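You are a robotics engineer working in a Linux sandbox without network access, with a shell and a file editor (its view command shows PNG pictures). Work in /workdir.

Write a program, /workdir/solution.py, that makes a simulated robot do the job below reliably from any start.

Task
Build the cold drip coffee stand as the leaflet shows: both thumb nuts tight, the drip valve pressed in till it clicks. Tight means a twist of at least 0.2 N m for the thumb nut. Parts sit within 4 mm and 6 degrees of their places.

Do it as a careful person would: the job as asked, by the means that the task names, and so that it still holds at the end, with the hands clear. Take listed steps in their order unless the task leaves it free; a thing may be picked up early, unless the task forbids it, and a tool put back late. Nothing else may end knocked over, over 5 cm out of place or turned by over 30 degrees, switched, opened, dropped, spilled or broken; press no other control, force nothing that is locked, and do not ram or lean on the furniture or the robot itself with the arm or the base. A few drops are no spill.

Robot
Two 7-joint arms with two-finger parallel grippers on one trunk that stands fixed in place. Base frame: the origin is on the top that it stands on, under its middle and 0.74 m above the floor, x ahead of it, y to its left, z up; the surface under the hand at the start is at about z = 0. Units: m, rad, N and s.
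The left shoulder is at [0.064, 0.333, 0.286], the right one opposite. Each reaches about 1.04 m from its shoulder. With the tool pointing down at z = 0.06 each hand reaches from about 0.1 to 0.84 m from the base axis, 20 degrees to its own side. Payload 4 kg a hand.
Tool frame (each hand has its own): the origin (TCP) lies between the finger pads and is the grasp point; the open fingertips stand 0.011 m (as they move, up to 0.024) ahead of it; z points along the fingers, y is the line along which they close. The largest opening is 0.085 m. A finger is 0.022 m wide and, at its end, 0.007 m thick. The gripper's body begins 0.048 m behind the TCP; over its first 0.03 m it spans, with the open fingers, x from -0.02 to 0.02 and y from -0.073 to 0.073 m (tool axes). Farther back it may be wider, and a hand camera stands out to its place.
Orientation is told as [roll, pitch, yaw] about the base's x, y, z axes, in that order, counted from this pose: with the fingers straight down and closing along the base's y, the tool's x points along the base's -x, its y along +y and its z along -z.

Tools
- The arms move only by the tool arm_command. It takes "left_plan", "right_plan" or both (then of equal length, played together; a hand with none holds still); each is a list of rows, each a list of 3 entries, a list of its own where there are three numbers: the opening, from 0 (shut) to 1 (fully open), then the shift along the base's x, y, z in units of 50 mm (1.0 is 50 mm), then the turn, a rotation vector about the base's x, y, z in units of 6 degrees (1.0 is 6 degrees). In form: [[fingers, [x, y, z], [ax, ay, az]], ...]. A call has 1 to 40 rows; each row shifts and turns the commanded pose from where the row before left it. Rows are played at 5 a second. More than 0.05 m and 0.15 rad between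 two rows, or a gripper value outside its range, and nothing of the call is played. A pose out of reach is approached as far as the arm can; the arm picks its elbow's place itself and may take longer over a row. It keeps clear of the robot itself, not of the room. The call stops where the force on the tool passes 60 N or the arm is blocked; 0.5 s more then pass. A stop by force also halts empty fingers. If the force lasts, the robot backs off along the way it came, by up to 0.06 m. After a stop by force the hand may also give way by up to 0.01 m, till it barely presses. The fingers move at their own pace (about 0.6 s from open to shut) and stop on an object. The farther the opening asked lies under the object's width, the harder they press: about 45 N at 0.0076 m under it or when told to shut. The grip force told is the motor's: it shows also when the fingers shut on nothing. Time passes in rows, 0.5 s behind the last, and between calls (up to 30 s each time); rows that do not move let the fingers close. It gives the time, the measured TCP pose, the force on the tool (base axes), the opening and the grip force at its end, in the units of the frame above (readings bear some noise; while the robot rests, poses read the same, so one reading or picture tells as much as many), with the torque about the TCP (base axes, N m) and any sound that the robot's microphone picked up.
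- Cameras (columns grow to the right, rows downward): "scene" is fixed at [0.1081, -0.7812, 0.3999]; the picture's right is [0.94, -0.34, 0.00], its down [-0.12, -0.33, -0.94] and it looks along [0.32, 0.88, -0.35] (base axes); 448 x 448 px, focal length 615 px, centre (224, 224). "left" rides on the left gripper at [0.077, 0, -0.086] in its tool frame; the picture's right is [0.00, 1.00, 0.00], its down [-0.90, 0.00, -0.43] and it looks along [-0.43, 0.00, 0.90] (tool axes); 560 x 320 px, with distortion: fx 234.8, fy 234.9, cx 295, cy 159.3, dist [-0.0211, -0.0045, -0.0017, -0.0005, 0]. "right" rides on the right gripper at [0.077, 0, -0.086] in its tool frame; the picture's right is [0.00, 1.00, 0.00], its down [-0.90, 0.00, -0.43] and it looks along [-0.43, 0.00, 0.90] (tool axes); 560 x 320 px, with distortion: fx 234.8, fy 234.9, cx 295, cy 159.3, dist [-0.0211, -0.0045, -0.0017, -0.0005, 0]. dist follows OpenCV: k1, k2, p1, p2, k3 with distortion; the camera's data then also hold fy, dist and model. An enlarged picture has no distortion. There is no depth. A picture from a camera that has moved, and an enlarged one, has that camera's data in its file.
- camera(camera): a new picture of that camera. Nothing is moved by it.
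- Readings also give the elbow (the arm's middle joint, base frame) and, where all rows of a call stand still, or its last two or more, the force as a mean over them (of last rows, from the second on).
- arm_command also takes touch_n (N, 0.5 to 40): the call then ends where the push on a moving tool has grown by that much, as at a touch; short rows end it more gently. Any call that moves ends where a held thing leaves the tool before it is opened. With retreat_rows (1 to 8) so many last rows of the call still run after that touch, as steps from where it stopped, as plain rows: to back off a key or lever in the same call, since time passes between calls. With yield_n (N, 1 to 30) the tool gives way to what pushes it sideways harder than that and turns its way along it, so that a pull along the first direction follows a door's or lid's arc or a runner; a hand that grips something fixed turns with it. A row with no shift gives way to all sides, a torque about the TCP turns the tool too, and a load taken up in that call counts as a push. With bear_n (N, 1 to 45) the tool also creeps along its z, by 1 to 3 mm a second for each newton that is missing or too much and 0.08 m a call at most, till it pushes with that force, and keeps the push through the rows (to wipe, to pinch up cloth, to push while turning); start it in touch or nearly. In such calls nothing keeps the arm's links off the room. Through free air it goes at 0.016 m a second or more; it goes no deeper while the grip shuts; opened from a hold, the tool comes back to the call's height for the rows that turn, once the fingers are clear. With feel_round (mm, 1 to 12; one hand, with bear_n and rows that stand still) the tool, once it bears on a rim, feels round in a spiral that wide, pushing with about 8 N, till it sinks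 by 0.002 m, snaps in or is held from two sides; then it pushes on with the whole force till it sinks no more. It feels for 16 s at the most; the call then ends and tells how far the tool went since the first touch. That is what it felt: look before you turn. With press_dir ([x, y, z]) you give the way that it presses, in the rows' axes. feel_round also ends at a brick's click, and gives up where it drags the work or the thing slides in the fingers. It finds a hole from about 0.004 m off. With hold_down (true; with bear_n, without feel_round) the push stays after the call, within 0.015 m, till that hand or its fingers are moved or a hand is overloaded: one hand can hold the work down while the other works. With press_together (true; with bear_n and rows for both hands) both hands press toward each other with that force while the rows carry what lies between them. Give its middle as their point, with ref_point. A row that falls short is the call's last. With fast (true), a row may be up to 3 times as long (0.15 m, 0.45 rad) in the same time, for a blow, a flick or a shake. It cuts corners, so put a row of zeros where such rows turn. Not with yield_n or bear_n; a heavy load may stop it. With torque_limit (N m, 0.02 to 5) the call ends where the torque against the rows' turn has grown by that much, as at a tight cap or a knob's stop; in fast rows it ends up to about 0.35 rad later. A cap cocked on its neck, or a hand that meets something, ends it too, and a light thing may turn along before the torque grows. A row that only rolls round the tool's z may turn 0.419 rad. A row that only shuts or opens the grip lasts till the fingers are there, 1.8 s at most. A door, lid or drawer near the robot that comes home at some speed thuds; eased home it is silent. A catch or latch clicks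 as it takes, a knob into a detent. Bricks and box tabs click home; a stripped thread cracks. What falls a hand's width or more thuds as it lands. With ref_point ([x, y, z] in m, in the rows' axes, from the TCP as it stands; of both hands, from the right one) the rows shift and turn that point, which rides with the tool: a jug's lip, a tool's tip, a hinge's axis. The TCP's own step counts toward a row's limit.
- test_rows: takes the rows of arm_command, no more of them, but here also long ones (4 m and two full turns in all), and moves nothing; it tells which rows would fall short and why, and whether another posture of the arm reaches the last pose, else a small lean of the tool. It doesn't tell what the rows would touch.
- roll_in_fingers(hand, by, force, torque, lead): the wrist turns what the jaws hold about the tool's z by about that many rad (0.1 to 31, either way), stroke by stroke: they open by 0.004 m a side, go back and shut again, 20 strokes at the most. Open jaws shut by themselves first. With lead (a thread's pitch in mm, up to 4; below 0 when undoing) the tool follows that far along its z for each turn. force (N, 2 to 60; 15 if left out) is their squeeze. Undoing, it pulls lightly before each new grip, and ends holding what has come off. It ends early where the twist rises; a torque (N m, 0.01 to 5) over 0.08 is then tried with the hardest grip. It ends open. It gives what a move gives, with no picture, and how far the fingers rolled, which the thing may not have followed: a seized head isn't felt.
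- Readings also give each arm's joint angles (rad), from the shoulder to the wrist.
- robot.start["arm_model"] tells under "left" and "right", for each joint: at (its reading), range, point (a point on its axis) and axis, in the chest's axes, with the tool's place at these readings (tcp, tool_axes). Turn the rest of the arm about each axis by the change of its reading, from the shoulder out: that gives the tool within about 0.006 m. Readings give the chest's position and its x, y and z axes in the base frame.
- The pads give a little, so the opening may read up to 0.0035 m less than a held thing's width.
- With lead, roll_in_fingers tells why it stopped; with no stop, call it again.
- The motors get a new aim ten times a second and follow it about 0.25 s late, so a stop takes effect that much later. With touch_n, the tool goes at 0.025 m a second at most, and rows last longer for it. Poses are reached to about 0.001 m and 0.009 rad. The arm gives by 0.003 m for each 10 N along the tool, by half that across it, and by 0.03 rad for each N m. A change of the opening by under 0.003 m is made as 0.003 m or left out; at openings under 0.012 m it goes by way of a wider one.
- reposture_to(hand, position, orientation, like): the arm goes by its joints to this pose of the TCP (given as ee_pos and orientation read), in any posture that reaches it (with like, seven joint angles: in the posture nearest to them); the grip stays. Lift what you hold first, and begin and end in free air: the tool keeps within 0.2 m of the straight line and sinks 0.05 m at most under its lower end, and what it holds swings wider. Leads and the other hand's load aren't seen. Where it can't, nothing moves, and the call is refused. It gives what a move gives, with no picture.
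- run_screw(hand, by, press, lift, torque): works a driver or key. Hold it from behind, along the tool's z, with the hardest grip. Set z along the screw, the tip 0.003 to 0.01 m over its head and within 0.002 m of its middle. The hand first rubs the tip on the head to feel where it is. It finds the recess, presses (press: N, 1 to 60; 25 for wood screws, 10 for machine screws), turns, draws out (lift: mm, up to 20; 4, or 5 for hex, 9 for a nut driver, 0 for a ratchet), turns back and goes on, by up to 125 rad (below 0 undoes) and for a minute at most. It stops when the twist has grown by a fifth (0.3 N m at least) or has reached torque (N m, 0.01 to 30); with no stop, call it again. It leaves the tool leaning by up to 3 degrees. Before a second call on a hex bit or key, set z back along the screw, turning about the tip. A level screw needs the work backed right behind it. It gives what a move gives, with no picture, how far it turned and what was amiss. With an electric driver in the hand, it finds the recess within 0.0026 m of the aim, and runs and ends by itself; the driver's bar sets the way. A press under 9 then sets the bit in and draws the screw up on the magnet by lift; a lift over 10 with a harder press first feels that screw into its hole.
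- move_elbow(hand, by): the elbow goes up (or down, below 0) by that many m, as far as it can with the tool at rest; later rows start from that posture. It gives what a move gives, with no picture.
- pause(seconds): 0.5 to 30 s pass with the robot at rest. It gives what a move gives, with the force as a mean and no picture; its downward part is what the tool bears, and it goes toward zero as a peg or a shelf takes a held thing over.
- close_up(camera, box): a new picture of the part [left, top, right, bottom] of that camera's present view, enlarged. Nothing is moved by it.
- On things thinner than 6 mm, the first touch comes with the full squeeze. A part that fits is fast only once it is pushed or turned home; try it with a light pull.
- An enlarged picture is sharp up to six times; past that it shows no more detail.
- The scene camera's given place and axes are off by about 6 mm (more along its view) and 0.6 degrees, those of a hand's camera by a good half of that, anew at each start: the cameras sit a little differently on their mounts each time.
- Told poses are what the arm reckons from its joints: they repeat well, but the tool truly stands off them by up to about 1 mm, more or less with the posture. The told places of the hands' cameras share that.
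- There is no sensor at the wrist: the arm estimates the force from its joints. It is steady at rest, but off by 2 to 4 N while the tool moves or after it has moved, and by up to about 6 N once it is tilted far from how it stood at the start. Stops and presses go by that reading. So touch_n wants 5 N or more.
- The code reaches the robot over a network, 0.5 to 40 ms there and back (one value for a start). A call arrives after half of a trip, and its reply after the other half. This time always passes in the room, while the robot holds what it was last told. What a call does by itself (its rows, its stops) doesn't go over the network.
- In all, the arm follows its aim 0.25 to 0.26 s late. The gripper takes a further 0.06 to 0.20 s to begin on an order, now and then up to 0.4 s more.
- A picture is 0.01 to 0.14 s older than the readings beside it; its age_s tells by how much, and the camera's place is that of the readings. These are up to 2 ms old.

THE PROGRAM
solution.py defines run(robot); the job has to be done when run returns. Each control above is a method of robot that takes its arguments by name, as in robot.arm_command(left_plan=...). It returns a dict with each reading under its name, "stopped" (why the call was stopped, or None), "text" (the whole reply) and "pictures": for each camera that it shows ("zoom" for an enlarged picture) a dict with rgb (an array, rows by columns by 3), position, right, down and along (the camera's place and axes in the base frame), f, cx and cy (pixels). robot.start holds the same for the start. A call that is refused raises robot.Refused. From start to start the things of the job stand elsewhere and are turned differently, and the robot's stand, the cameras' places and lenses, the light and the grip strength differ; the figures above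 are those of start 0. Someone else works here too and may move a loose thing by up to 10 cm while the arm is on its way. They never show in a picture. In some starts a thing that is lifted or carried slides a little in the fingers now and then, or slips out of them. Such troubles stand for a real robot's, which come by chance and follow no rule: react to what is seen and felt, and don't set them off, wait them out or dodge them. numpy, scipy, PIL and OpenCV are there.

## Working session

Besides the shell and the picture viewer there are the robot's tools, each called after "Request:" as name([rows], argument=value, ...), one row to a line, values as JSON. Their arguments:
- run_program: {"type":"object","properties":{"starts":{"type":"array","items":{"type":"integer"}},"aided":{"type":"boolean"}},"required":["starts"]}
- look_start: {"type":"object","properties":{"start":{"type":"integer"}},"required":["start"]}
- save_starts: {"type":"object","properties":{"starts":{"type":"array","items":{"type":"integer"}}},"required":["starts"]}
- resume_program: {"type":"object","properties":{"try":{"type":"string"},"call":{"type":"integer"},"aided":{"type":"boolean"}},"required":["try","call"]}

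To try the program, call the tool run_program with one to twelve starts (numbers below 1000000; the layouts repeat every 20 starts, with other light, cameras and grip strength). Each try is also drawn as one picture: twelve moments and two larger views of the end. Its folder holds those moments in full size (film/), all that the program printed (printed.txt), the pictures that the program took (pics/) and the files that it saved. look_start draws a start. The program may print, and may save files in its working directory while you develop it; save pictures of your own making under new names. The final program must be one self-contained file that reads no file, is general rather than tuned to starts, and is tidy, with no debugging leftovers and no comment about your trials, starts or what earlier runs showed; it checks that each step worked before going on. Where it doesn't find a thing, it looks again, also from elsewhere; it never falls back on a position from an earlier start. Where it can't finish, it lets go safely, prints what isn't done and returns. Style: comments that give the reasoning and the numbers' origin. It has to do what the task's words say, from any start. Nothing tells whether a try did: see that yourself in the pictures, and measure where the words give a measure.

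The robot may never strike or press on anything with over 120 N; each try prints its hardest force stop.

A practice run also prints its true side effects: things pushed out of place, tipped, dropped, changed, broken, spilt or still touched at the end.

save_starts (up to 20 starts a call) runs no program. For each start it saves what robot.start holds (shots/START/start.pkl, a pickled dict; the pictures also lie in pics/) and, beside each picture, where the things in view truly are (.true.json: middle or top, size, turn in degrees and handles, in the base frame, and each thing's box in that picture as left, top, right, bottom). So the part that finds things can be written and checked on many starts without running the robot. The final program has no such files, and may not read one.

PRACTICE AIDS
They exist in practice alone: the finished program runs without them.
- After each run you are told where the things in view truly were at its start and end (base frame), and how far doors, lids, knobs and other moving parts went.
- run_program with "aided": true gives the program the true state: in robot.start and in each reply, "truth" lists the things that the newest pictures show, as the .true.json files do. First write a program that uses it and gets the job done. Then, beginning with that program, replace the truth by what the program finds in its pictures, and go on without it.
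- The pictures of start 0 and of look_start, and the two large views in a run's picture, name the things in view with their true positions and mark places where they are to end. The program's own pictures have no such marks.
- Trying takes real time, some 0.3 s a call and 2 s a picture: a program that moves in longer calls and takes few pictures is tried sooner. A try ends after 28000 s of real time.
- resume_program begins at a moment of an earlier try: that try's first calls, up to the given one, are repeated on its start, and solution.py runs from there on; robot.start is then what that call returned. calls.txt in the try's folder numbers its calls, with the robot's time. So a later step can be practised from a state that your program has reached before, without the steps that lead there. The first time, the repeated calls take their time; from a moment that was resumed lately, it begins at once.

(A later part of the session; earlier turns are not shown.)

```bash
cd /workdir && ls && wc -l src/* && cat build.sh final.sh && cat src/0_head.txt src/a_geometry.py src/b_parts.py
```

```text
__pycache__
bak
build.sh
dv.py
final.sh
lib0.py
meas.py
mont.py
pics
runs
shots
solution.py
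src
start0
tmp
    10 src/0_head.txt
   297 src/a_geometry.py
   174 src/b_parts.py
   444 src/c_vision.py
   235 src/d_motion.py
    86 src/dev.py
    40 src/dev_chaos.py
    34 src/dev_collect.py
    37 src/dev_drop.py
    55 src/dev_wedge.py
   169 src/e_plan.py
   266 src/f_task.py
   259 src/g_steps.py
   469 src/h_job.py
    14 src/z_run.py
  2589 total
#!/bin/bash
cd /workdir; cat src/[a-h]_*.py "$@" > solution.py; python3 -m py_compile solution.py
#!/bin/bash
cd /workdir; cat src/0_head.txt src/[a-h]_*.py src/z_run.py | grep -v '^ *note(' > solution.py; python3 -m py_compile solution.py; grep -n 'note\b' solution.py; wc solution.py
"""Builds the cold drip coffee stand in the leaflet's order.

The hand cameras are calibrated on the base and then find every part by its colour and its edges.
Each part is taken with the hand and hold that leave most room, measured again in the fingers, lined
up with its place in a close picture and lowered until it bears. With the hand empty, two more
pictures must show it in its place. The thumb nuts are run down to a torque, and the valve is
pressed until the microphone hears it click. After any trouble the hand withdraws, the table is
looked over for what has fallen or been moved, and the step begins anew.
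"""

import collections
import contextlib
import dataclasses
import functools
import itertools

import cv2
import numpy as np
from scipy import ndimage
from scipy.spatial.transform import Rotation

MM = 1e-3
DEG = np.pi / 180
UP = np.array([0.0, 0.0, 1.0])
HANDS = ("left", "right")


class Trouble(Exception):
    """A step did not work; the text says what was seen or felt."""


class NoWay(Trouble):
    """An arm cannot get to a pose."""


class Slip(Trouble):
    """The fingers have lost their hold on a part."""


# ----------------------------------------------------------------------------
# Frames (4 x 4 matrices) and solids
# ----------------------------------------------------------------------------

def frame(pos=(0, 0, 0), rot=np.eye(3)):
    T = np.eye(4)
    T[:3, :3], T[:3, 3] = rot, pos
    return T


def rot_y(a):
    c, s = np.cos(a), np.sin(a)
    return np.array([[c, 0, s], [0, 1, 0], [-s, 0, c]])


def rot_z(a):
    c, s = np.cos(a), np.sin(a)
    return np.array([[c, -s, 0], [s, c, 0], [0, 0, 1]])


def rot_of(vector):
    return Rotation.from_rotvec(vector).as_matrix()


def turn_between(A, B):
    """Rotation vector, in base axes, that takes the axes of A to those of B."""
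    return Rotation.from_matrix(B[:3, :3] @ A[:3, :3].T).as_rotvec()


def inverse(T):
    return frame(-T[:3, :3].T @ T[:3, 3], T[:3, :3].T)


def apply(T, points):
    return np.asarray(points) @ T[:3, :3].T + T[:3, 3]


def shifted(T, by):
    return frame(T[:3, 3] + by, T[:3, :3])


def standing(x, y, z=0.0, yaw=0.0):
    return frame((x, y, z), rot_z(yaw))


def yaw_of(T):
    return np.arctan2(T[1, 0], T[0, 0])


def lean_of(T):
    return np.arccos(np.clip(T[2, 2], -1, 1))


def is_upright(T):
    return lean_of(T) < 4 * DEG


def is_lying(T):
    return abs(T[2, 2]) < 0.7


def with_height(xy, z):
    return np.concatenate([xy, np.full((*xy.shape[:-1], 1), z)], axis=-1)


def unit(v):
    return v / np.maximum(np.linalg.norm(v, axis=-1, keepdims=True), 1e-12)


class Solid:
    """A box, or with a radius a cylinder, round the z axis; it may be bored along that axis."""

    def __init__(self, pose, half, radius=0.0, bore=0.0):
        self.pose, self.half, self.radius, self.bore = pose, np.array(half, float), radius, bore
        reach = np.abs(pose[:3, :3]) @ (self.half + [radius, radius, 0])
        self.low, self.high = pose[:3, 3] - reach, pose[:3, 3] + reach
        self.size = np.sqrt(self.half @ self.half + radius ** 2)

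    def moved(self, T):
        return Solid(T @ self.pose, self.half, self.radius, self.bore)

    def filled(self):
        return Solid(self.pose, self.half, self.radius)

    def distance(self, points):
        p = (points - self.pose[:3, 3]) @ self.pose[:3, :3]
        d = np.abs(p) - self.half
        side = (np.hypot(np.maximum(d[..., 0], 0), np.maximum(d[..., 1], 0))
                + np.minimum(np.maximum(d[..., 0], d[..., 1]), 0) - self.radius)
        if self.bore:
            side = np.maximum(side, self.bore - np.hypot(p[..., 0], p[..., 1]))
        return (np.hypot(np.maximum(side, 0), np.maximum(d[..., 2], 0))
                + np.minimum(np.maximum(side, d[..., 2]), 0))

    def hides(self, eye, points, grow=0.0):
        """Which of the points lie behind this solid, made larger by `grow`, as seen from the eye."""
        o = (eye - self.pose[:3, 3]) @ self.pose[:3, :3]
        d = (points - eye) @ self.pose[:3, :3] + 1e-12

        def within(r):
            a, b = (d[:, :2] ** 2).sum(1), d[:, :2] @ o[:2]
            root = np.sqrt(np.maximum(b * b - a * (o[:2] @ o[:2] - r * r), 0))
            return (-b - root) / a, (-b + root) / a

        half = self.half + self.radius * np.array([1, 1, 0]) + grow
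        ends = np.sort([(-half - o) / d, (half - o) / d], axis=0)
        enters, leaves = np.maximum(ends[0].max(1), 0), np.minimum(ends[1].min(1), 1)
        if self.radius:
            first, last = within(self.radius + grow)
            enters, leaves = np.maximum(enters, first), np.minimum(leaves, last)
        hidden = leaves > enters
        if self.bore > max(grow, 0):
            first, last = within(self.bore - grow)
            hidden &= (first > enters) | (last < leaves)
        return hidden

    def skin(self, step=7 * MM):
        """Points on the surface, closer together than a rod is thick."""
        def span(h):
            return np.linspace(-h, h, int(2 * h / step) + 2)

        hx, hy, hz = self.half
        if self.radius:
            a = np.linspace(0, 2 * np.pi, int(2 * np.pi * self.radius / step) + 5)
            ring = self.radius * np.c_[np.cos(a), np.sin(a)]
            points = [(*p, z) for p in ring for z in span(hz)]
            points += [(*(k * p), z) for p in ring[::2] for k in (0.3, 0.65) for z in (-hz, hz)]
        else:
            grid = np.array(list(itertools.product(span(hx), span(hy), span(hz))))
            points = grid[np.isclose(np.abs(grid), self.half).any(1)]
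        return apply(self.pose, points)


def box(x0, x1, y0, y1, z0, z1, bore=0):
    """Box between these bounds, in mm."""
    low, high = np.array([x0, y0, z0]) * MM, np.array([x1, y1, z1]) * MM
    return Solid(frame((low + high) / 2), np.abs(high - low) / 2, bore=bore * MM)


def cylinder(r, z0, z1, x=0, y=0, bore=0):
    """Cylinder along z, in mm."""
    middle = np.array([x, y, (z0 + z1) / 2]) * MM
    return Solid(frame(middle), (0, 0, abs(z1 - z0) / 2 * MM), r * MM, bore * MM)


def bar(a, b, half_x=0, half_y=0, radius=0):
    """Bar from a to b, in mm; half_x lies as near the x axis as it can."""
    a, b = np.array(a) * MM, np.array(b) * MM
    z = unit(b - a)
    y = unit(np.cross(z, [1, 1e-6, 0]))
    pose = frame((a + b) / 2, np.c_[np.cross(y, z), y, z])
    return Solid(pose, (half_x * MM, half_y * MM, np.linalg.norm(b - a) / 2), radius * MM)


TABLE = box(-130, 810, -720, 760, -30, 0)   # as far as it may extend
NOWHERE = frame(-UP)                        # the pose of a thing that has fallen, until it is found


def gap_between(points, solids, most=0.03):
    """Least distance from the points to the solids; more than `most` is of no interest."""
    low, high = points.min(0) - most, points.max(0) + most
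    for solid in solids:
        if (solid.low < high).all() and (solid.high > low).all():
            near = points[((points > solid.low - most) & (points < solid.high + most)).all(1)]
            if len(near):
                most = min(most, solid.distance(near).min())
            if most <= 0:
                break
    return most


# ----------------------------------------------------------------------------
# The hand and the arm
# ----------------------------------------------------------------------------

FULL_OPEN = 0.085
FINGERS_DOWN = np.diag([-1.0, 1.0, -1.0])       # tool axes at orientation 0, 0, 0


def tool_pose(pos, heading, tilt=0.0):
    """The camera looks toward `heading`; a tilt swings the fingers that way too."""
    return frame(pos, rot_z(heading) @ rot_y(-tilt) @ FINGERS_DOWN)


def fingertip(width):
    """How far the tips stand ahead of the TCP. They swing on links of 57 mm."""
    return min(0.024, np.sqrt(0.05715 ** 2 - (width / 2 - 0.0049) ** 2) - 0.032)


def finger_solids(width):
    w, tip = width / 2 / MM, fingertip(width) / MM
    solids = []
    for s in (1, -1):
        solids += [box(-11, 11, s * w, s * (w + 7.5), tip - 38, tip),
                   box(-9, 9, s * (w + 7), s * (w + 13), tip - 42, tip - 7)]
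    return solids


def hand_solids(width):
    """The hand behind its fingers, in the tool frame, as measured in side views of it."""
    w, tip = width / 2 / MM, fingertip(width) / MM
    solids = [box(-20, 20, -22, 22, -62, -48), box(-20, 20, -42, 42, -98, -62),
              cylinder(38, -215, -98),
              bar((76, 0, -89), (87, 0, -113), 13, 13),        # camera
              bar((38, 0, -122), (73, 0, -108), 5, 6),         # its stalk
              box(37, 77, -46, 46, -168, -135),                # sensor head on the wrist
              box(-53, -30, -15, 15, -124, -83)]               # plug housing
    for s in (1, -1):
        knuckle, heel = (0, s * (w + 8), tip - 43), (0, s * (w + 25), tip - 48)
        top = (0, s * (56 + 0.2 * w), -66 - 0.55 * w)
        solids += [bar((0, s * 13, -68), knuckle, 19, 6), bar(knuckle, heel, 14, 7),
                   bar(heel, top, 14, 8), bar(top, (0, s * 30, -80), 14, 8)]
    return solids


class Chain:
    """An arm as a ball shoulder, an elbow and a ball wrist (true to about 1 cm).

    Angles are counted about +z, +y, +z, +y, +z, +y, +z of the arm stretched upward.
    """

    def __init__(self, start, hand):
        model = start["arm_model"][hand]
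        T, points, signs = np.eye(4), [], []
        for i, (point, axis, at) in enumerate(zip(model["point"], model["axis"], model["at"])):
            point, axis = apply(T, point), T[:3, :3] @ axis
            points.append(point)
            signs.append(np.sign(axis[1 if i % 2 else 2]))
            back = rot_of(-at * unit(axis))
            T = frame(point - back @ point, back) @ T
        heights = [points[1][2], points[3][2], points[5][2], apply(T, model["tcp"])[2]]
        self.upper, self.fore, self.hand = np.diff(heights)
        self.shoulder = np.array([*points[0][:2], heights[0]]) + start["chest position"]
        self.signs = np.array(signs)
        self.low, self.high = np.array(model["range"]).T

    def forward(self, a):
        """Tool pose and elbow for these angles."""
        R = rot_z(a[0]) @ rot_y(a[1]) @ rot_z(a[2])
        elbow = self.shoulder + self.upper * R[:, 2]
        R = R @ rot_y(a[3])
        wrist = elbow + self.fore * R[:, 2]
        R = R @ rot_z(a[4]) @ rot_y(a[5]) @ rot_z(a[6] + np.pi)
        return frame(wrist + self.hand * R[:, 2], R), elbow

    def angles(self, T):
        """Angles with the elbow up; a wrist out of reach is drawn in or pushed out level."""
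        d = T[:3, 3] - self.hand * T[:3, 2] - self.shoulder
        span = np.clip(np.linalg.norm(d), 0.2, 0.73)
        out = np.sqrt(max(span ** 2 - d[2] ** 2, 1e-4))
        u, f = self.upper, self.fore
        bend = np.arccos((span ** 2 - u * u - f * f) / (2 * u * f))
        lean = np.arctan2(out, d[2]) - np.arctan2(f * np.sin(bend), u + f * np.cos(bend))
        swing = np.arctan2(d[1], d[0])
        M = (rot_z(swing) @ rot_y(lean + bend)).T @ T[:3, :3] @ rot_z(np.pi)
        return np.array([swing, lean, 0, bend, np.arctan2(M[1, 2], M[0, 2]),
                         np.arccos(np.clip(M[2, 2], -1, 1)), np.arctan2(M[2, 1], -M[2, 0])])

    def limits(self):
        """The joints' ranges, kept off the stretched elbow and the flipped wrist."""
        low, high = self.low.copy(), self.high.copy()
        low[[0, 3, 4, 5]] = -2.5, 0.35, -2.2, 0.15
        high[[0, 4]] = 2.5, 2.2
        return low, high

    def slack(self, a):
        low, high = self.limits()
        return min((a - low).min(), (high - a).min())


# ----------------------------------------------------------------------------
# The kit. Sizes are in mm, measured in enlarged pictures; z = 0 is a part's underside.
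# ----------------------------------------------------------------------------

def ring(r, z, x=0):
    """An edge: rows of point and direction."""
    a = np.linspace(0, 2 * np.pi, int(np.clip(3 * r, 16, 64)), endpoint=False)
    c, s, o = np.cos(a), np.sin(a), np.zeros_like(a)
    return np.c_[(x + r * c) * MM, r * s * MM, o + z * MM, -s, c, o]


def line(a, b, step=3.0):
    a, b = np.array(a, float), np.array(b, float)
    count = int(np.clip(np.linalg.norm(b - a) / step, 3, 40))
    points = np.linspace(a, b, 2 * count + 1)[1::2] * MM
    return np.c_[points, np.tile(unit(b - a), (count, 1))]


def rectangle(x, y, z, corner=3):
    """Four edges, without the rounded corners."""
    return ([line((corner - x, s * y, z), (x - corner, s * y, z)) for s in (1, -1)]
            + [line((s * x, corner - y, z), (s * x, y - corner, z)) for s in (1, -1)])


def outline(*profile):
    """The walls through these pairs of radius and height."""
    return [(*a, *b, 0) for a, b in zip(profile, profile[1:])]


# Colours against the table's, as ranges of log ratios: lightness, redness, yellowness.
BEIGE = (-0.6, 0.4), (-0.04, 0.04), (-0.05, 0.08)
WOOD = (-1.4, 0.0), (0.12, 0.32), (-0.14, 0.17)
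BRASS = (-1.0, 0.5), (-0.22, -0.02), (0.22, 0.8)
ORANGE = (-1.2, -0.3), (-0.03, 0.28), (0.26, 0.75)
BLUE = (-1.0, 0.0), (-0.28, -0.06), (-0.5, -0.16)
BLACK = (-3.0, -0.6), (-0.05, 0.09), (-0.28, 0.06)
WHITE = (-0.15, 0.7), (-0.01, 0.06), (-0.2, -0.09)
STEEL = (-0.5, 0.6), (-0.01, 0.07), (-0.25, -0.1)
GLASS = (-0.45, 0.03), (-0.09, -0.04), (-0.14, 0.02)


class Kind:
    """A shape: solids to keep clear of, and sharp edges and round walls to find in pictures.

    A wall is (radius, z, radius, z, x of its axis); what shows of it is its outline.
    `slices` are the heights at which its cross-section is sought by its colour, `rest` is how
    high it stands over the table as the kit is laid out, and `pitches` are the angles at which
    it can come to rest by itself: 0 is upright, 90 on its side and 180 upside down.
    A thing of glass has `through`: edges that show only to an eye within 20 degrees of its axis.
    """

    def __init__(self, name, solids, edges, walls, colour, slices, rest=0, pitches=(0,), is_round=True, through=()):
        self.name, self.solids, self.edges, self.walls = name, solids, edges, walls
        self.colour, self.slices, self.rest = colour, np.array(slices) * MM, rest * MM
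        self.round, self.through, self.clear = is_round, through, bool(through)
        self.height = max(s.high[2] for s in solids)
        self.skin = np.vstack([s.skin() for s in solids])
        self.reach = np.linalg.norm(self.skin - UP * self.height / 2, axis=1).max()
        self.postures = [self.posture(rot_y(pitch * DEG)) for pitch in pitches]

    def posture(self, R):
        """The pose in which it rests on z = 0 when so turned, with its middle over the origin."""
        return frame(-R[:, 2] * [1, 1, 0] * self.height / 2 - UP * (self.skin @ R[2]).min(), R)

    def contour(self, eye):
        """All edges as they would show from this eye (in the shape's own frame)."""
        edges = list(self.edges)
        if unit(eye - UP * self.height / 2)[2] > np.cos(20 * DEG):
            edges += self.through
        for r0, z0, r1, z1, x in self.walls:
            east, north, height = eye / MM - [x, 0, 0]
            r = r0 + (r1 - r0) * (height - z0) / (z1 - z0)
            if abs(r) < 0.8 * np.hypot(east, north):
                for side in (1, -1):
                    a = np.arctan2(north, east) + side * np.arccos(r / np.hypot(east, north))
                    c, s = np.cos(a), np.sin(a)
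                    edges.append(line((x + r0 * c, r0 * s, z0), (x + r1 * c, r1 * s, z1)))
        return edges


RODS, ROD_TOP = (70, -70), 264
PLATE_TOP, RECESS_FLOOR = 22, 16
FOOT, FLOOR = 16, 20        # cup and tank: the foot that hangs in a shelf's hole, and the floor inside

BASE = Kind("base",
            [box(-95, 95, -55, 55, 0, PLATE_TOP - 0.6)]
            + [cylinder(3.9, PLATE_TOP, ROD_TOP - 1.5, x) for x in RODS]
            + [cylinder(2.9, ROD_TOP - 1.5, ROD_TOP, x) for x in RODS],
            [*rectangle(94.8, 55, PLATE_TOP - 0.6), ring(31.05, PLATE_TOP)]
            + [ring(r, ROD_TOP - z, x) for x in RODS for r, z in ((2.9, 0), (4, 1.5), (3.9, 17))],
            [(r, z0, r, z1, x) for x in RODS for r, z0, z1 in ((3.85, PLATE_TOP, 246), (4, 247, 262))],
            WOOD, [17], is_round=False)


def sleeve(name, length):
    return Kind(name, [cylinder(9.5, 0, length)], [ring(r, z) for r in (5.25, 9.5) for z in (0, length)],
                [(9.5, 0, 9.5, length, 0)], BLACK, [10, length / 2, length - 3], rest=10, pitches=(0, 90))


def beaker(name, height, colour):
    return Kind(name,
                [cylinder(19.5, 0, FOOT), cylinder(27.4, FOOT, FLOOR), cylinder(27.4, FLOOR, height, bore=24.4)],
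                [ring(19.5, 0), ring(27.4, FOOT), ring(27.4, height), ring(24.4, height)],
                [(19.5, 0, 19.5, FOOT, 0), (27.4, FOOT, 27.4, height, 0)],
                colour, [FLOOR + 2, height - 5], pitches=(0, 90, 180))


def lid(name, hole, colour):
    return Kind(name, [cylinder(23.5, 0, 7), cylinder(27.5, 7, 15, bore=hole)],
                [ring(hole, 0), ring(23.5, 2), ring(27.5, 7), ring(27.5, 15), ring(hole + 3, 15)],
                [(27.5, 7, 27.5, 15, 0)], colour, [13], pitches=(0, 90, 180))


LONG, SHORT = sleeve("long sleeve", 120), sleeve("short sleeve", 85)
CUP, TANK = beaker("grounds cup", 68, ORANGE), beaker("water tank", 101, BLUE)
CUP_LID, TANK_LID = lid("cup lid", 8, BLACK), lid("tank lid", 5, WHITE)
SHELF = Kind("shelf", [box(-88, 88, -28, 28, 0, 10, bore=21)],
             [*rectangle(88, 28, 10), *rectangle(88, 28, 0), ring(21.5, 10)]
             + [ring(5.5, 10, x) for x in RODS], [], WOOD, [9], rest=12, is_round=False)
JUG = Kind("jug",
           [cylinder(29, 0, 60), cylinder(25.5, 60, 70), cylinder(22.5, 70, 86), cylinder(24, 86, 92, bore=21)],
           [ring(28, 1.3), ring(25.8, 4.4), ring(24, 92), ring(21.3, 92)],
           outline((28.8, 2), (28.8, 60), (22.1, 77.7), (24, 92))
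           + outline((25.9, 5), (25.9, 60), (18.8, 78.2), (21.3, 92)),
           GLASS, [10, 50], pitches=(0, 90), through=[ring(28.8, 60), ring(18.8, 78.2)])
FILTER = Kind("filter", [cylinder(22.7, 0, 2), cylinder(2, 2, 33.5), cylinder(5.9, 33.5, 44), cylinder(5, 44, 45)],
              [ring(22.6, 1.2), ring(21, 2), ring(5.9, 33.5), ring(5, 45)],
              [(2, 3, 2, 33, 0), (5.9, 33.5, 5.9, 44, 0)], STEEL, [1], pitches=(0, 111.8))
NUT = Kind("thumb nut", [cylinder(8, 0, 5), cylinder(13.5, 5, 14, bore=4)],
           [ring(4.4, 0), ring(8, 0), ring(13.45, 5), ring(13.45, 14), ring(4.4, 14)],
           [(8, 0, 8, 5, 0), (13.45, 5, 13.45, 14, 0)], BRASS, [11], pitches=(0, 90, 180))
VALVE = Kind("drip valve", [cylinder(4, 0, 108), cylinder(11, 108, 122)],
             [ring(3.9, 1), ring(10.9, 108.2), ring(10.9, 121.6)], [(4, 10, 4, 108, 0), (10.9, 108.2, 10.9, 121.6, 0)],
             BRASS, [45, 80, 115], rest=5, pitches=(86.3,))
# What sleeves, shelves and valve rest on as the kit is laid out.
PEG_BOARD = [box(-100, 100, -26, 26, 0, 10)] + [cylinder(4.2, 10, 30, x) for x in (-75, -25, 25, 75)]
RACK = [box(-74, 74, 39, 51, 0, 12), box(-74, 74, -51, -39, 0, 12), box(-6, 6, -39, 39, 0, 5)]
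BLOCK = Kind("valve's block", [box(-30, 30, -30, 30, 0, 30, bore=5)],
             [*rectangle(29.5, 29.5, 30), *rectangle(30, 30, 0)], [], BEIGE, [], is_round=False)
# The leaflet is an A3 board that leans back (toward +y) against a stay.
LEAFLET = Kind("leaflet", [bar((0, 3, 0), (0, 143, 262), 210, 3), box(-210, 210, 0, 193, 0, 2)],
               [line((-210, 0, 2), (210, 0, 2))]
               + [line((x, 0, 2), (x, 140, 264)) for x in (210, -210)], [], WHITE, [1], is_round=False)


class Thing:
    def __init__(self, kind, pose):
        self.kind, self.pose = kind, pose

    def solids(self):
        return [s.moved(self.pose) for s in self.kind.solids]

    def skin(self):
        return apply(self.pose, self.kind.skin)

    def middle(self):
        return apply(self.pose, UP * self.kind.height / 2)

    def ways(self, shift, rise=0.0):
        """Twists about its middle that move it by `shift` over the table, and by `rise` off it."""
        none, (x, y, z) = np.zeros(3), self.pose[:3, :3].T
        lying = is_lying(self.pose)
        twists = [np.r_[shift, 0, 0, none], np.r_[0, shift, 0, none], np.r_[UP * rise, none]]
        if lying or not self.kind.round:
            twists.append(np.r_[none, UP * shift / self.kind.reach])
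        for axis in [unit(np.cross(UP, z))] if lying else [x, y]:
            twists.append(np.r_[none, axis * 2 * rise / self.kind.reach])
        return np.array([twist for twist in twists if twist.any()])


def solids_of(things):
    return [s for thing in things for s in thing.solids()]
```

```bash
cd /workdir && cat src/c_vision.py
```

```text
# ----------------------------------------------------------------------------
# Pictures, and fitting known shapes to their edges
# ----------------------------------------------------------------------------

def motion(twist, pivot):
    """The motion that turns by twist[3:] about the pivot and shifts by twist[:3]."""
    R = rot_of(twist[3:])
    return frame(pivot - R @ pivot + twist[:3], R)


def solve(residuals, share, spread, rounds=4, start=None):
    """Least squares that gives outliers little say, for unknowns expected within `spread` of 0.

    `share` tells how much each residual counts.
    """
    p, unit_steps = np.zeros(len(spread)) if start is None else start / spread, np.eye(len(spread))
    for _ in range(rounds):
        r = residuals(p * spread)
        J = np.column_stack([(residuals((p + 1e-3 * e) * spread) - r) / 1e-3 for e in unit_steps])
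        weight = share / (1 + (r / max(1.0, 1.5 * np.median(np.abs(r)))) ** 2)
        p = p - np.linalg.solve(J.T @ (J * weight[:, None]) + unit_steps, J.T @ (weight * r) + p)
    return p * spread


def sample(image, uv):
    """The image's values between its pixels."""
    flat = uv.reshape(-1, 2).astype(np.float32)
    rows = np.resize(flat, (-(-len(flat) // 1024), 1024, 2))
    out = cv2.remap(image, rows, None, cv2.INTER_LINEAR, borderMode=cv2.BORDER_REPLICATE)
    return out.reshape(-1, *image.shape[2:])[:len(flat)].reshape(*uv.shape[:-1], *image.shape[2:])


class View:
    """One undistorted picture, with the camera's pose and what of the robot stands in its way."""

    DIRECTIONS = 12

    def __init__(self, picture, pose, robot_solids):
        self.rgb = picture["rgb"].astype(np.float32)
        self.f, self.centre = picture["f"], np.array([picture["cx"], picture["cy"]])
        self.size = np.array(self.rgb.shape[1::-1])
        self.pose, self.robot = pose, robot_solids
        self.smooth = cv2.GaussianBlur(self.rgb, (0, 0), 1.0)
        self.slopes = [cv2.Sobel(self.smooth, -1, *axis, scale=1 / 8) for axis in ((1, 0), (0, 1))]
        # Contrast counts against the brightness around, but not against black, which is all grain.
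        self.light = cv2.GaussianBlur(self.rgb.mean(2), (0, 0), 3.0) + 30

    def project(self, points, pose=None):
        pose = self.pose if pose is None else pose
        p = (points - pose[:3, 3]) @ pose[:3, :3]
        return p[..., :2] / np.maximum(p[..., 2:], 1e-3) * self.f + self.centre

    def scale(self, points):
        """Pixels per metre at these points."""
        return self.f / np.maximum((points - self.pose[:3, 3]) @ self.pose[:3, 2], 0.02)

    def shows(self, points, screens=(), own=()):
        """Which points are in the picture, and not behind the hand, other things or their own."""
        uv = self.project(points)
        seen = ((uv > 4) & (uv < self.size - 5)).all(1)
        eye, middle = self.pose[:3, 3], points.mean(0)
        ray, spread = middle - eye, np.linalg.norm(points - middle, axis=1).max() + 5 * MM
        for solids, grow in ((own, -0.3 * MM), (self.robot, 3 * MM), (screens, 1 * MM)):
            for solid in solids:
                part = np.clip((solid.pose[:3, 3] - eye) @ ray / (ray @ ray), 0, 1)
                aside = np.linalg.norm(eye + part * ray - solid.pose[:3, 3])
                if aside < spread + solid.size and seen.any():
                    seen[seen] = ~solid.hides(eye, points[seen], grow)
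        return seen

    def floor(self):
        """Where the rays of every fourth pixel meet the table's plane."""
        uv = np.mgrid[2:self.size[1]:4, 2:self.size[0]:4][::-1].transpose(1, 2, 0)
        rays = with_height((uv - self.centre) / self.f, 1.0) @ self.pose[:3, :3].T
        return self.pose[:3, 3] + rays * (self.pose[2, 3] / np.maximum(-rays[..., 2:], 0.1))

    def free_of(self, solids, grow):
        """1 for the pixels that show none of these solids, else 0."""
        free = np.ones(self.floor.shape[:2], np.float32)
        for solid in solids:
            free.flat[solid.hides(self.pose[:3, 3], self.floor.reshape(-1, 3), grow)] = 0
        return (cv2.resize(free, tuple(self.size)) > 0.7).astype(np.float32)

    def colours(self):
        """Per pixel: lightness, redness and yellowness against the table's, and 1 if not the robot."""
        free = self.free_of(self.robot, 5 * MM)
        logs = np.log(self.smooth + 8)
        table = (free[2::4, 2::4] > 0) & (TABLE.distance(self.floor) < 1 * MM)
        logs -= np.median(logs[2::4, 2::4][table] if table.sum() > 50 else logs[free > 0], axis=0)
        r, g, b = logs.transpose(2, 0, 1)
        return [(r + g + b) / 3, r - 1.5 * g + 0.5 * b, g - b], free

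    def likeness(self, colour):
        """Per pixel, how well (0 to 1) it has this colour."""
        off = [np.maximum(np.maximum(low - value, value - high), 0) / soft
               for value, (low, high), soft in zip(self.colours[0], colour, (0.15, 0.02, 0.03))]
        return np.exp(-sum(o * o for o in off))

    def contour(self, things, screens=()):
        """Points on the things' visible edges, the edges' normals in the picture, and their numbers."""
        edges = []
        for thing in things:
            for rows in thing.kind.contour(apply(inverse(thing.pose), self.pose[:3, 3])):
                edges.append(np.c_[apply(thing.pose, rows[:, :3]), rows[:, 3:] @ thing.pose[:3, :3].T,
                                   np.full(len(rows), len(edges))])
        edges = np.vstack(edges)
        edges = edges[self.shows(edges[:, :3], screens, solids_of(t for t in things if not t.kind.clear))]
        points = edges[:, :3]
        along = (self.project(points + 1e-4 * edges[:, 3:6]) - self.project(points)) / 1e-4
        # An edge that runs along the line of sight has no direction in the picture.
        good = np.linalg.norm(along, axis=1) > 0.15 * self.scale(points)
        return points[good], unit(along[good])[:, ::-1] * [1, -1], edges[good, 6].astype(int)

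    @staticmethod
    def contrast(east, south, normal):
        """Colour slope across an edge, less a part of that along it."""
        c, s = normal[..., :1], normal[..., 1:]
        return (np.linalg.norm(east * c + south * s, axis=-1)
                - 0.6 * np.linalg.norm(south * c - east * s, axis=-1))

    def edge_maps(self):
        """For each direction of the normal, how clear (0 to 255) an edge each pixel is."""
        angles = np.arange(self.DIRECTIONS) * np.pi / self.DIRECTIONS
        xx, yy, xy = ((self.slopes[i] * self.slopes[k]).sum(2) for i, k in ((0, 0), (1, 1), (0, 1)))
        across = [np.sqrt(np.abs(c * c * xx + s * s * yy + 2 * c * s * xy)) / self.light
                  for c, s in zip(np.cos(angles).tolist(), np.sin(angles).tolist())]
        along = np.roll(across, self.DIRECTIONS // 2, axis=0)
        return (255 * clearness(across - 0.6 * along)).astype(np.uint8)

    def edge_scores(self, points, normals, spread):
        """For rows of points, the summed clearness of the best edges within `spread` pixels."""
        uv = np.clip(np.round(self.project(points)), 0, self.size - 1).astype(int)
        n = int(round(spread))
        low, high = np.maximum(uv.min((0, 1)) - n, 0), uv.max((0, 1)) + n + 1
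        disc = cv2.getStructuringElement(cv2.MORPH_ELLIPSE, (2 * n + 1, 2 * n + 1))
        maps = np.array([cv2.dilate(m[low[1]:high[1], low[0]:high[0]], disc) for m in self.edge_maps])
        direction = np.round(np.arctan2(normals[:, 1], normals[:, 0]) * len(maps) / np.pi).astype(int)
        return maps[direction % len(maps), uv[..., 1] - low[1], uv[..., 0] - low[0]].sum(1, dtype=int)

    def edges_near(self, points, normals, within):
        """For each point the best edge along its normal: where it is, and how clear (0 to 1)."""
        uv = self.project(points)
        reach = np.maximum(within * self.scale(points), 1.2)[:, None]
        steps = np.linspace(-1.6, 1.6, 25)
        at = uv[:, None] + (reach * steps)[..., None] * normals[:, None]
        slope = self.contrast(*(sample(s, at) for s in self.slopes), normals[:, None])
        slope /= sample(self.light, uv)[:, None]
        before, here, after = slope[:, :-2], slope[:, 1:-1], slope[:, 2:]
        worth = np.where((here >= before) & (here > after), here, 0) * np.exp(-0.5 * steps[1:-1] ** 2)
        pick = np.arange(len(uv)), worth.argmax(1)
        bend = np.minimum(before[pick] - 2 * here[pick] + after[pick], -1e-9)
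        exact = np.clip((before[pick] - after[pick]) / (2 * bend), -0.5, 0.5)
        offset = (steps[1:-1][pick[1]] + exact * (steps[1] - steps[0]))[:, None] * reach
        return uv + offset * normals, clearness(worth[pick])


def clearness(slope):
    """Grain makes slopes of up to 0.008 a pixel; a tenth of contrast makes 0.04."""
    slope = np.maximum(slope - 0.006, 0)
    return slope / (slope + 0.02)


class Match:
    """Edges of things, paired with the edges that a view shows near them when they are `moved`."""

    def __init__(self, view, things, screens, within, moved=np.eye(4)):
        self.view = view
        points, self.normals, edge = view.contour([Thing(t.kind, moved @ t.pose) for t in things], screens)
        self.points = apply(inverse(moved), points)
        self.found, self.clear = np.zeros((0, 2)), np.zeros(0)
        if len(points):
            self.found, self.clear = view.edges_near(points, self.normals, within)
        # An edge is good to 0.4 pixel, and a shape to 0.2 mm. Along one edge these errors
        # are much alike, so that it counts as six points at the most.
        self.weight = self.clear / np.hypot(0.4, 0.2 * MM * view.scale(points))
        self.share = np.minimum(1, 6 / np.bincount(edge)[edge])

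    def residuals(self, moved, camera=None):
        uv = self.view.project(apply(moved, self.points), camera)
        return ((uv - self.found) * self.normals).sum(1) * self.weight


def search(views, things, screens, twists, pivot, count):
    """The best few points of a grid of -1 to 1 times each twist."""
    contours = [(view, *view.contour(things, screens)) for view in views]
    contours = [(view, points[::len(points) // 150 + 1], normals[::len(points) // 150 + 1])
                for view, points, normals, _ in contours if len(points)]
    if not contours:
        return []
    points = np.vstack([c[1] for c in contours])
    travel = np.array([np.linalg.norm(apply(motion(t, pivot), points) - points, axis=1).mean()
                       for t in twists])
    step = max(1.0 * MM, (np.prod(2 * travel) / 3000) ** (1 / len(twists)))
    axes = [np.linspace(-1, 1, 2 * n + 1) if n else [0] for n in np.round(travel / step).astype(int)]
    grid = np.array(list(itertools.product(*axes)), float)
    motions = grid @ twists
    turns = Rotation.from_rotvec(motions[:, 3:]).as_matrix()
    score = 0
    for view, points, normals in contours:
        moved = (points - pivot) @ turns.transpose(0, 2, 1) + pivot + motions[:, None, :3]
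        score = score + view.edge_scores(moved, normals, 0.5 * step * view.scale(points).mean())
    score = score.reshape([len(a) for a in axes])
    peaks = np.flatnonzero(score == ndimage.maximum_filter(score, 3))
    return grid[peaks[np.argsort(-score.flat[peaks])][:count]]


def least_support(kind):
    """What a thing that is there gains in any light. Glass, and a brass stem over the table, have fainter edges."""
    return {JUG: 0.3, VALVE: 0.37}.get(kind, 0.45)


class Fit:
    """A motion of things, how clearly the pictures bear it out (0 to 1), and on how many points."""

    def __init__(self, moved=np.eye(4), support=0.0, points=0):
        self.moved, self.support, self.points = moved, support, points

    def bears_out(self, thing):
        return self.support > least_support(thing.kind)


def refine(views, things, screens, twists, pivot, p=None):
    """The motion near p times the twists that fits best; the twists are what may be expected."""
    twists = np.array(twists, float)
    p = np.zeros(len(twists)) if p is None else p
    for within in (1.5, 1.0, 0.6, None):
        moved = motion(p @ twists, pivot)
        matches = [Match(view, things, screens, (within or 0.5) * MM, moved) for view in views]
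        clear, share = np.concatenate([m.clear for m in matches]), np.concatenate([m.share for m in matches])
        if len(clear) < 10:
            return Fit()
        if within:
            p = solve(lambda q: np.concatenate([m.residuals(motion(q @ twists, pivot)) for m in matches]),
                      share, np.ones(len(twists)), 3, p)
    # A thing that has slid along its length still fits on its long edges, but not on most edges.
    return Fit(moved, min(clear.mean(), np.average(clear, weights=share)), len(clear))


def fit(views, things, screens, twists, pivot, count=4):
    """The motion, within the twists, that lays the things' edges best on those of the pictures."""
    twists = np.array(twists, float)
    fits = [refine(views, things, screens, twists, pivot, p)
            for p in search(views, things, screens, twists, pivot, count)]
    return max(fits, key=lambda f: f.support * np.sqrt(f.points), default=Fit())


def track(views, things, screens, usual, utmost, pivot):
    """As fit, for things that are off by the usual, unless the pictures speak for more.

    By chance, or on a shadow's edge, a wrong pose may gain up to 0.06 of support.
    """
    near = refine(views, things, screens, usual, pivot)
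    far = fit(views, things, screens, utmost, pivot)
    return far if far.support > near.support + 0.08 and far.points > 0.7 * near.points else near


def on_table(shift, turn=0.0):
    """The ways in which a standing thing can be off."""
    twists = np.diag([shift, shift, 0, 0, 0, turn])
    return twists[twists.any(1)]


def camera_frame(picture):
    axes = np.column_stack([picture[key] for key in ("right", "down", "along")])
    return frame(picture["position"], Rotation.from_matrix(axes).as_matrix())


class Camera:
    """A hand's camera, with its mount as told and the error of that as calibrated."""

    WIDE = [95, 0, 495, 226]        # the part of the picture that the open fingers leave free

    def __init__(self, arm, picture):
        self.arm, self.picture = arm, picture
        self.mount = inverse(arm.pose) @ camera_frame(picture)
        self.error = np.eye(4)

    def foresee(self, T):
        """The view as it would be from this pose of the tool, for telling what would be hidden."""
        return View(self.picture, T @ self.mount @ self.error, self.arm.hand_screens(T))

    def box_round(self, points, margin):
        """The box, in the camera's own pixels, that holds these points with a margin in m."""
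        p = apply(inverse(self.arm.pose @ self.mount @ self.error), points)
        depth = np.maximum(p[:, 2:], 0.03)
        f, size = self.picture["f"], np.array(self.picture["rgb"].shape[1::-1])
        uv = p[:, :2] / depth * f + [self.picture["cx"], self.picture["cy"]]
        low = np.clip((uv - margin * f / depth).min(0), 0, size)
        high = np.clip((uv + margin * f / depth).max(0), 0, size)
        span = size * np.clip(((high - low) / size).max(), 1 / 6, 1)    # sharp up to six times
        low = np.clip((low + high - span) / 2, 0, size - span)
        return np.round(np.r_[low, low + span]).astype(int).tolist()

    def look(self, points=None, margin=8 * MM):
        """A new picture, enlarged to these points if there are any."""
        arm = self.arm
        part = self.WIDE if points is None else self.box_round(points, margin)
        picture = arm.robot.close_up(camera=arm.name, box=part)["pictures"]["zoom"]
        # The camera's axes are told more finely than the tool's orientation.
        tool = frame(arm.pose[:3, 3], camera_frame(picture)[:3, :3] @ self.mount[:3, :3].T)
        return View(picture, tool @ self.mount @ self.error, arm.screens())

    def calibrate(self, views, base, screens):
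        """Finds the mount's error from views of the base all round, and the base with it."""
        middle, matches = base.pose[:3, 3], []
        for view in views:
            slack = np.vstack([on_table(12 * MM, 3 * DEG), [0, 0, 8 * MM, 0, 0, 0]])
            found = fit([view], [base], screens, slack, middle)
            if found.support > 0.5:
                matches.append(Match(view, [base], screens, 0.8 * MM, found.moved))
        if len(matches) < 3:
            return False

        def unpack(p):
            return motion(p[:6], np.zeros(3)), motion(np.array([p[6], p[7], 0, 0, 0, p[8]]), middle)

        def residuals(p):
            error, moved = unpack(p)
            return np.concatenate([m.residuals(shifted(moved, own), m.view.pose @ error)
                                   for m, own in zip(matches, p[9:].reshape(-1, 3))])

        # The mount is off by about 3.5 mm and 0.35 degrees; each pose has a little error of its own.
        spread = np.r_[[3.5 * MM] * 3, [0.35 * DEG] * 3, 10 * MM, 10 * MM, 3 * DEG,
                       [0.15 * MM] * 3 * len(matches)]
        error, moved = unpack(solve(residuals, np.concatenate([m.share for m in matches]), spread, 8))
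        self.error, base.pose = self.error @ error, moved @ base.pose
        return True


# ----------------------------------------------------------------------------
# Seeking things all over the table
# ----------------------------------------------------------------------------

CELL = 2.5 * MM
GROUND = np.mgrid[TABLE.low[0]:TABLE.high[0]:CELL, TABLE.low[1]:TABLE.high[1]:CELL].transpose(1, 2, 0)


def colour_maps(views, colour, heights, explained=()):
    """Over the table, at each height: summed likeness to the colour, and the summed weights."""
    maps = np.zeros((len(heights), *GROUND.shape[:2], 2), np.float32)
    for view in views:
        weight = view.colours[1] * view.free_of(explained, 2 * MM)
        layers = np.dstack([view.likeness(colour) * weight, weight])
        for total, z in zip(maps, heights):
            uv = view.project(with_height(GROUND, z)).astype(np.float32)
            total += cv2.remap(layers, uv, None, cv2.INTER_LINEAR)
    return maps


def table_top(views):
    """The table's extent: as far as rows and columns of cells have its colour."""
    like, weight = colour_maps(views, BEIGE, [0.0])[0].transpose(2, 0, 1)
    rows, columns = (np.flatnonzero(((like > 0.5 * weight) & (weight > 0.5)).mean(axis) > 0.1)
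                     for axis in (1, 0))
    (x0, y0), (x1, y1) = GROUND[rows[0], columns[0]] / MM, GROUND[rows[-1], columns[-1]] / MM
    return box(x0, x1, y0, y1, -30, 0)


def far_edge(views):
    """Where the table ends at the wall: straight ahead of the cameras, the steepest fall in brightness."""
    xs, falls = np.arange(0.64, 0.88, CELL), []
    for view in views:
        strip = np.stack(np.meshgrid(xs, view.pose[1, 3] + np.linspace(-0.1, 0.1, 21)), axis=-1)
        bright = np.log(sample(view.smooth, view.project(with_height(strip, 0.0))).mean(2) + 8)
        falls.append(bright[:, :-4] - bright[:, 4:])
    return xs[2 + np.median(np.vstack(falls), axis=0).argmax()]


def spots(views, kind, posture, ground, taken, explained, count):
    """Poses on the ground at which the colours are most like the kind's cross-sections, and unlike them around."""
    n = int((kind.reach + 0.02) / CELL)
    patch = np.mgrid[-n:n + 1, -n:n + 1].transpose(1, 2, 0) * CELL
    solids = [s.filled().moved(posture) for s in kind.solids]
    heights = np.unique(np.round(apply(posture, np.outer(kind.slices, UP))[:, 2], 4))
    maps = colour_maps(views, kind.colour, heights, explained)
    yaws = (np.arange(-135, -44, 4) if kind is LEAFLET else np.arange(0, 180, 6) if not kind.round
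            else np.arange(0, 360, 8) if is_lying(posture) else np.zeros(1)) * DEG
    scores = []
    for yaw in yaws:
        score = 0
        for z, layers in zip(heights, maps):
            points = with_height(patch, z) @ rot_z(yaw)
            depth = np.min([s.distance(points) for s in solids if s.low[2] < z < s.high[2]], axis=0)
            for mask, sign in ((depth < -0.5 * MM, 1), ((depth > 3 * MM) & (depth < 14 * MM), -1)):
                mean = cv2.filter2D(layers, -1, (mask / max(mask.sum(), 1)).astype(np.float32))
                score = score + sign * mean[..., 0] / (mean[..., 1] + 0.2)
        scores.append(score / len(maps))
    best, score = np.argmax(scores, axis=0), np.max(scores, axis=0)
    score[ground.filled().distance(with_height(GROUND, ground.high[2])) > 5 * MM] = 0
    for solid in taken:
        score[solid.filled().distance(with_height(GROUND, max(heights[0], ground.high[2] + 5 * MM))) < 3 * MM] = 0
    peaks = np.argwhere((score == ndimage.maximum_filter(score, 9)) & (score > max(0.1, 0.3 * score.max())))
    peaks = sorted(map(tuple, peaks), key=lambda k: -score[k])[:count]
    return [(standing(*GROUND[k], 0, yaws[best[k]]), score[k]) for k in peaks]


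def detect(views, kind, posture, ground, known, fixed, riders=()):
    """Where one more thing of this kind may rest on the ground: pairs of how sure (0 to 1) and the thing.

    `riders` are things that it carries, posed in its frame.
    """
    screens, posture = solids_of(known), shifted(posture, UP * ground.high[2])
    alike = (WHITE, STEEL) if kind.colour in (WHITE, STEEL) else (kind.colour,)
    explained = solids_of(t for t in known if t.kind.colour in alike)
    # Colours hardly tell one end of a lying thing, or of the base, from the other.
    ends = (0, np.pi) if riders or is_lying(posture) else (0,)
    likely, sightings = spots(views, kind, posture, ground, screens + fixed, explained, 6), []
    for (spot, colour), end in itertools.product(likely, ends):
        thing = Thing(kind, spot @ standing(0, 0, 0, end) @ posture)
        things = [thing] + [Thing(t.kind, thing.pose @ t.pose) for t in riders]
        found = fit(views, things, screens, thing.ways(0.03 if kind is LEAFLET else 0.012), thing.middle(), 2)
        # One whole view of a small part has some 80 points on its edges. Those of glass are fainter.
        sure = found.support * (1.3 if kind.clear else 1) * np.sqrt(colour * min(1.0, found.points / 150))
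        sightings.append((sure, Thing(kind, found.moved @ thing.pose)))
    return sightings


def examine(views, kind, rests, near, screens):
    """The pose near this point, in any of the rests or leaning on something, that close views bear out; or None."""
    options = []
    for (posture, ground), rise in itertools.product(rests, (0, 0.2 * kind.reach)):
        floor = ground.high[2]
        if ground.filled().distance(np.r_[near[:2], floor]) > 15 * MM:
            continue
        for yaw in range(0, 360, 24) if is_lying(posture) else (0,) if kind.round else range(0, 180, 15):
            thing = Thing(kind, standing(*near[:2], floor + rise, yaw * DEG) @ posture)
            for share in (1.0, 0.3):
                # Heights are seen to about 2 mm, so even a thing that rests flat may seem that much off.
                ways = np.vstack([thing.ways(15 * MM, rise) * share] + [np.eye(6)[2] * 1.5 * MM] * (not rise))
                found = fit(views, [thing], screens, ways, thing.middle(), 1)
                thing.pose = found.moved @ thing.pose
            skin = thing.skin()
            over = skin[:, 2] - floor - apply(posture, kind.skin)[:, 2]     # how much higher than at rest
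            flat, inside = np.abs(over).max() < 4 * MM, -min(s.distance(skin).min() for s in [TABLE, *screens])
            # More freedom always fits a little better. The best of many wrong poses stays under the least support.
            support, least = found.support - 0.04 * bool(rise), 1.1 * least_support(kind)
            if flat != bool(rise) and inside < 6 * MM and found.points > 50 and support > least:
                options.append((support * found.points ** 0.25, shifted(thing.pose, -UP * over.mean() * flat)))
    return max(options, key=lambda option: option[0], default=(0, None))[1]
```

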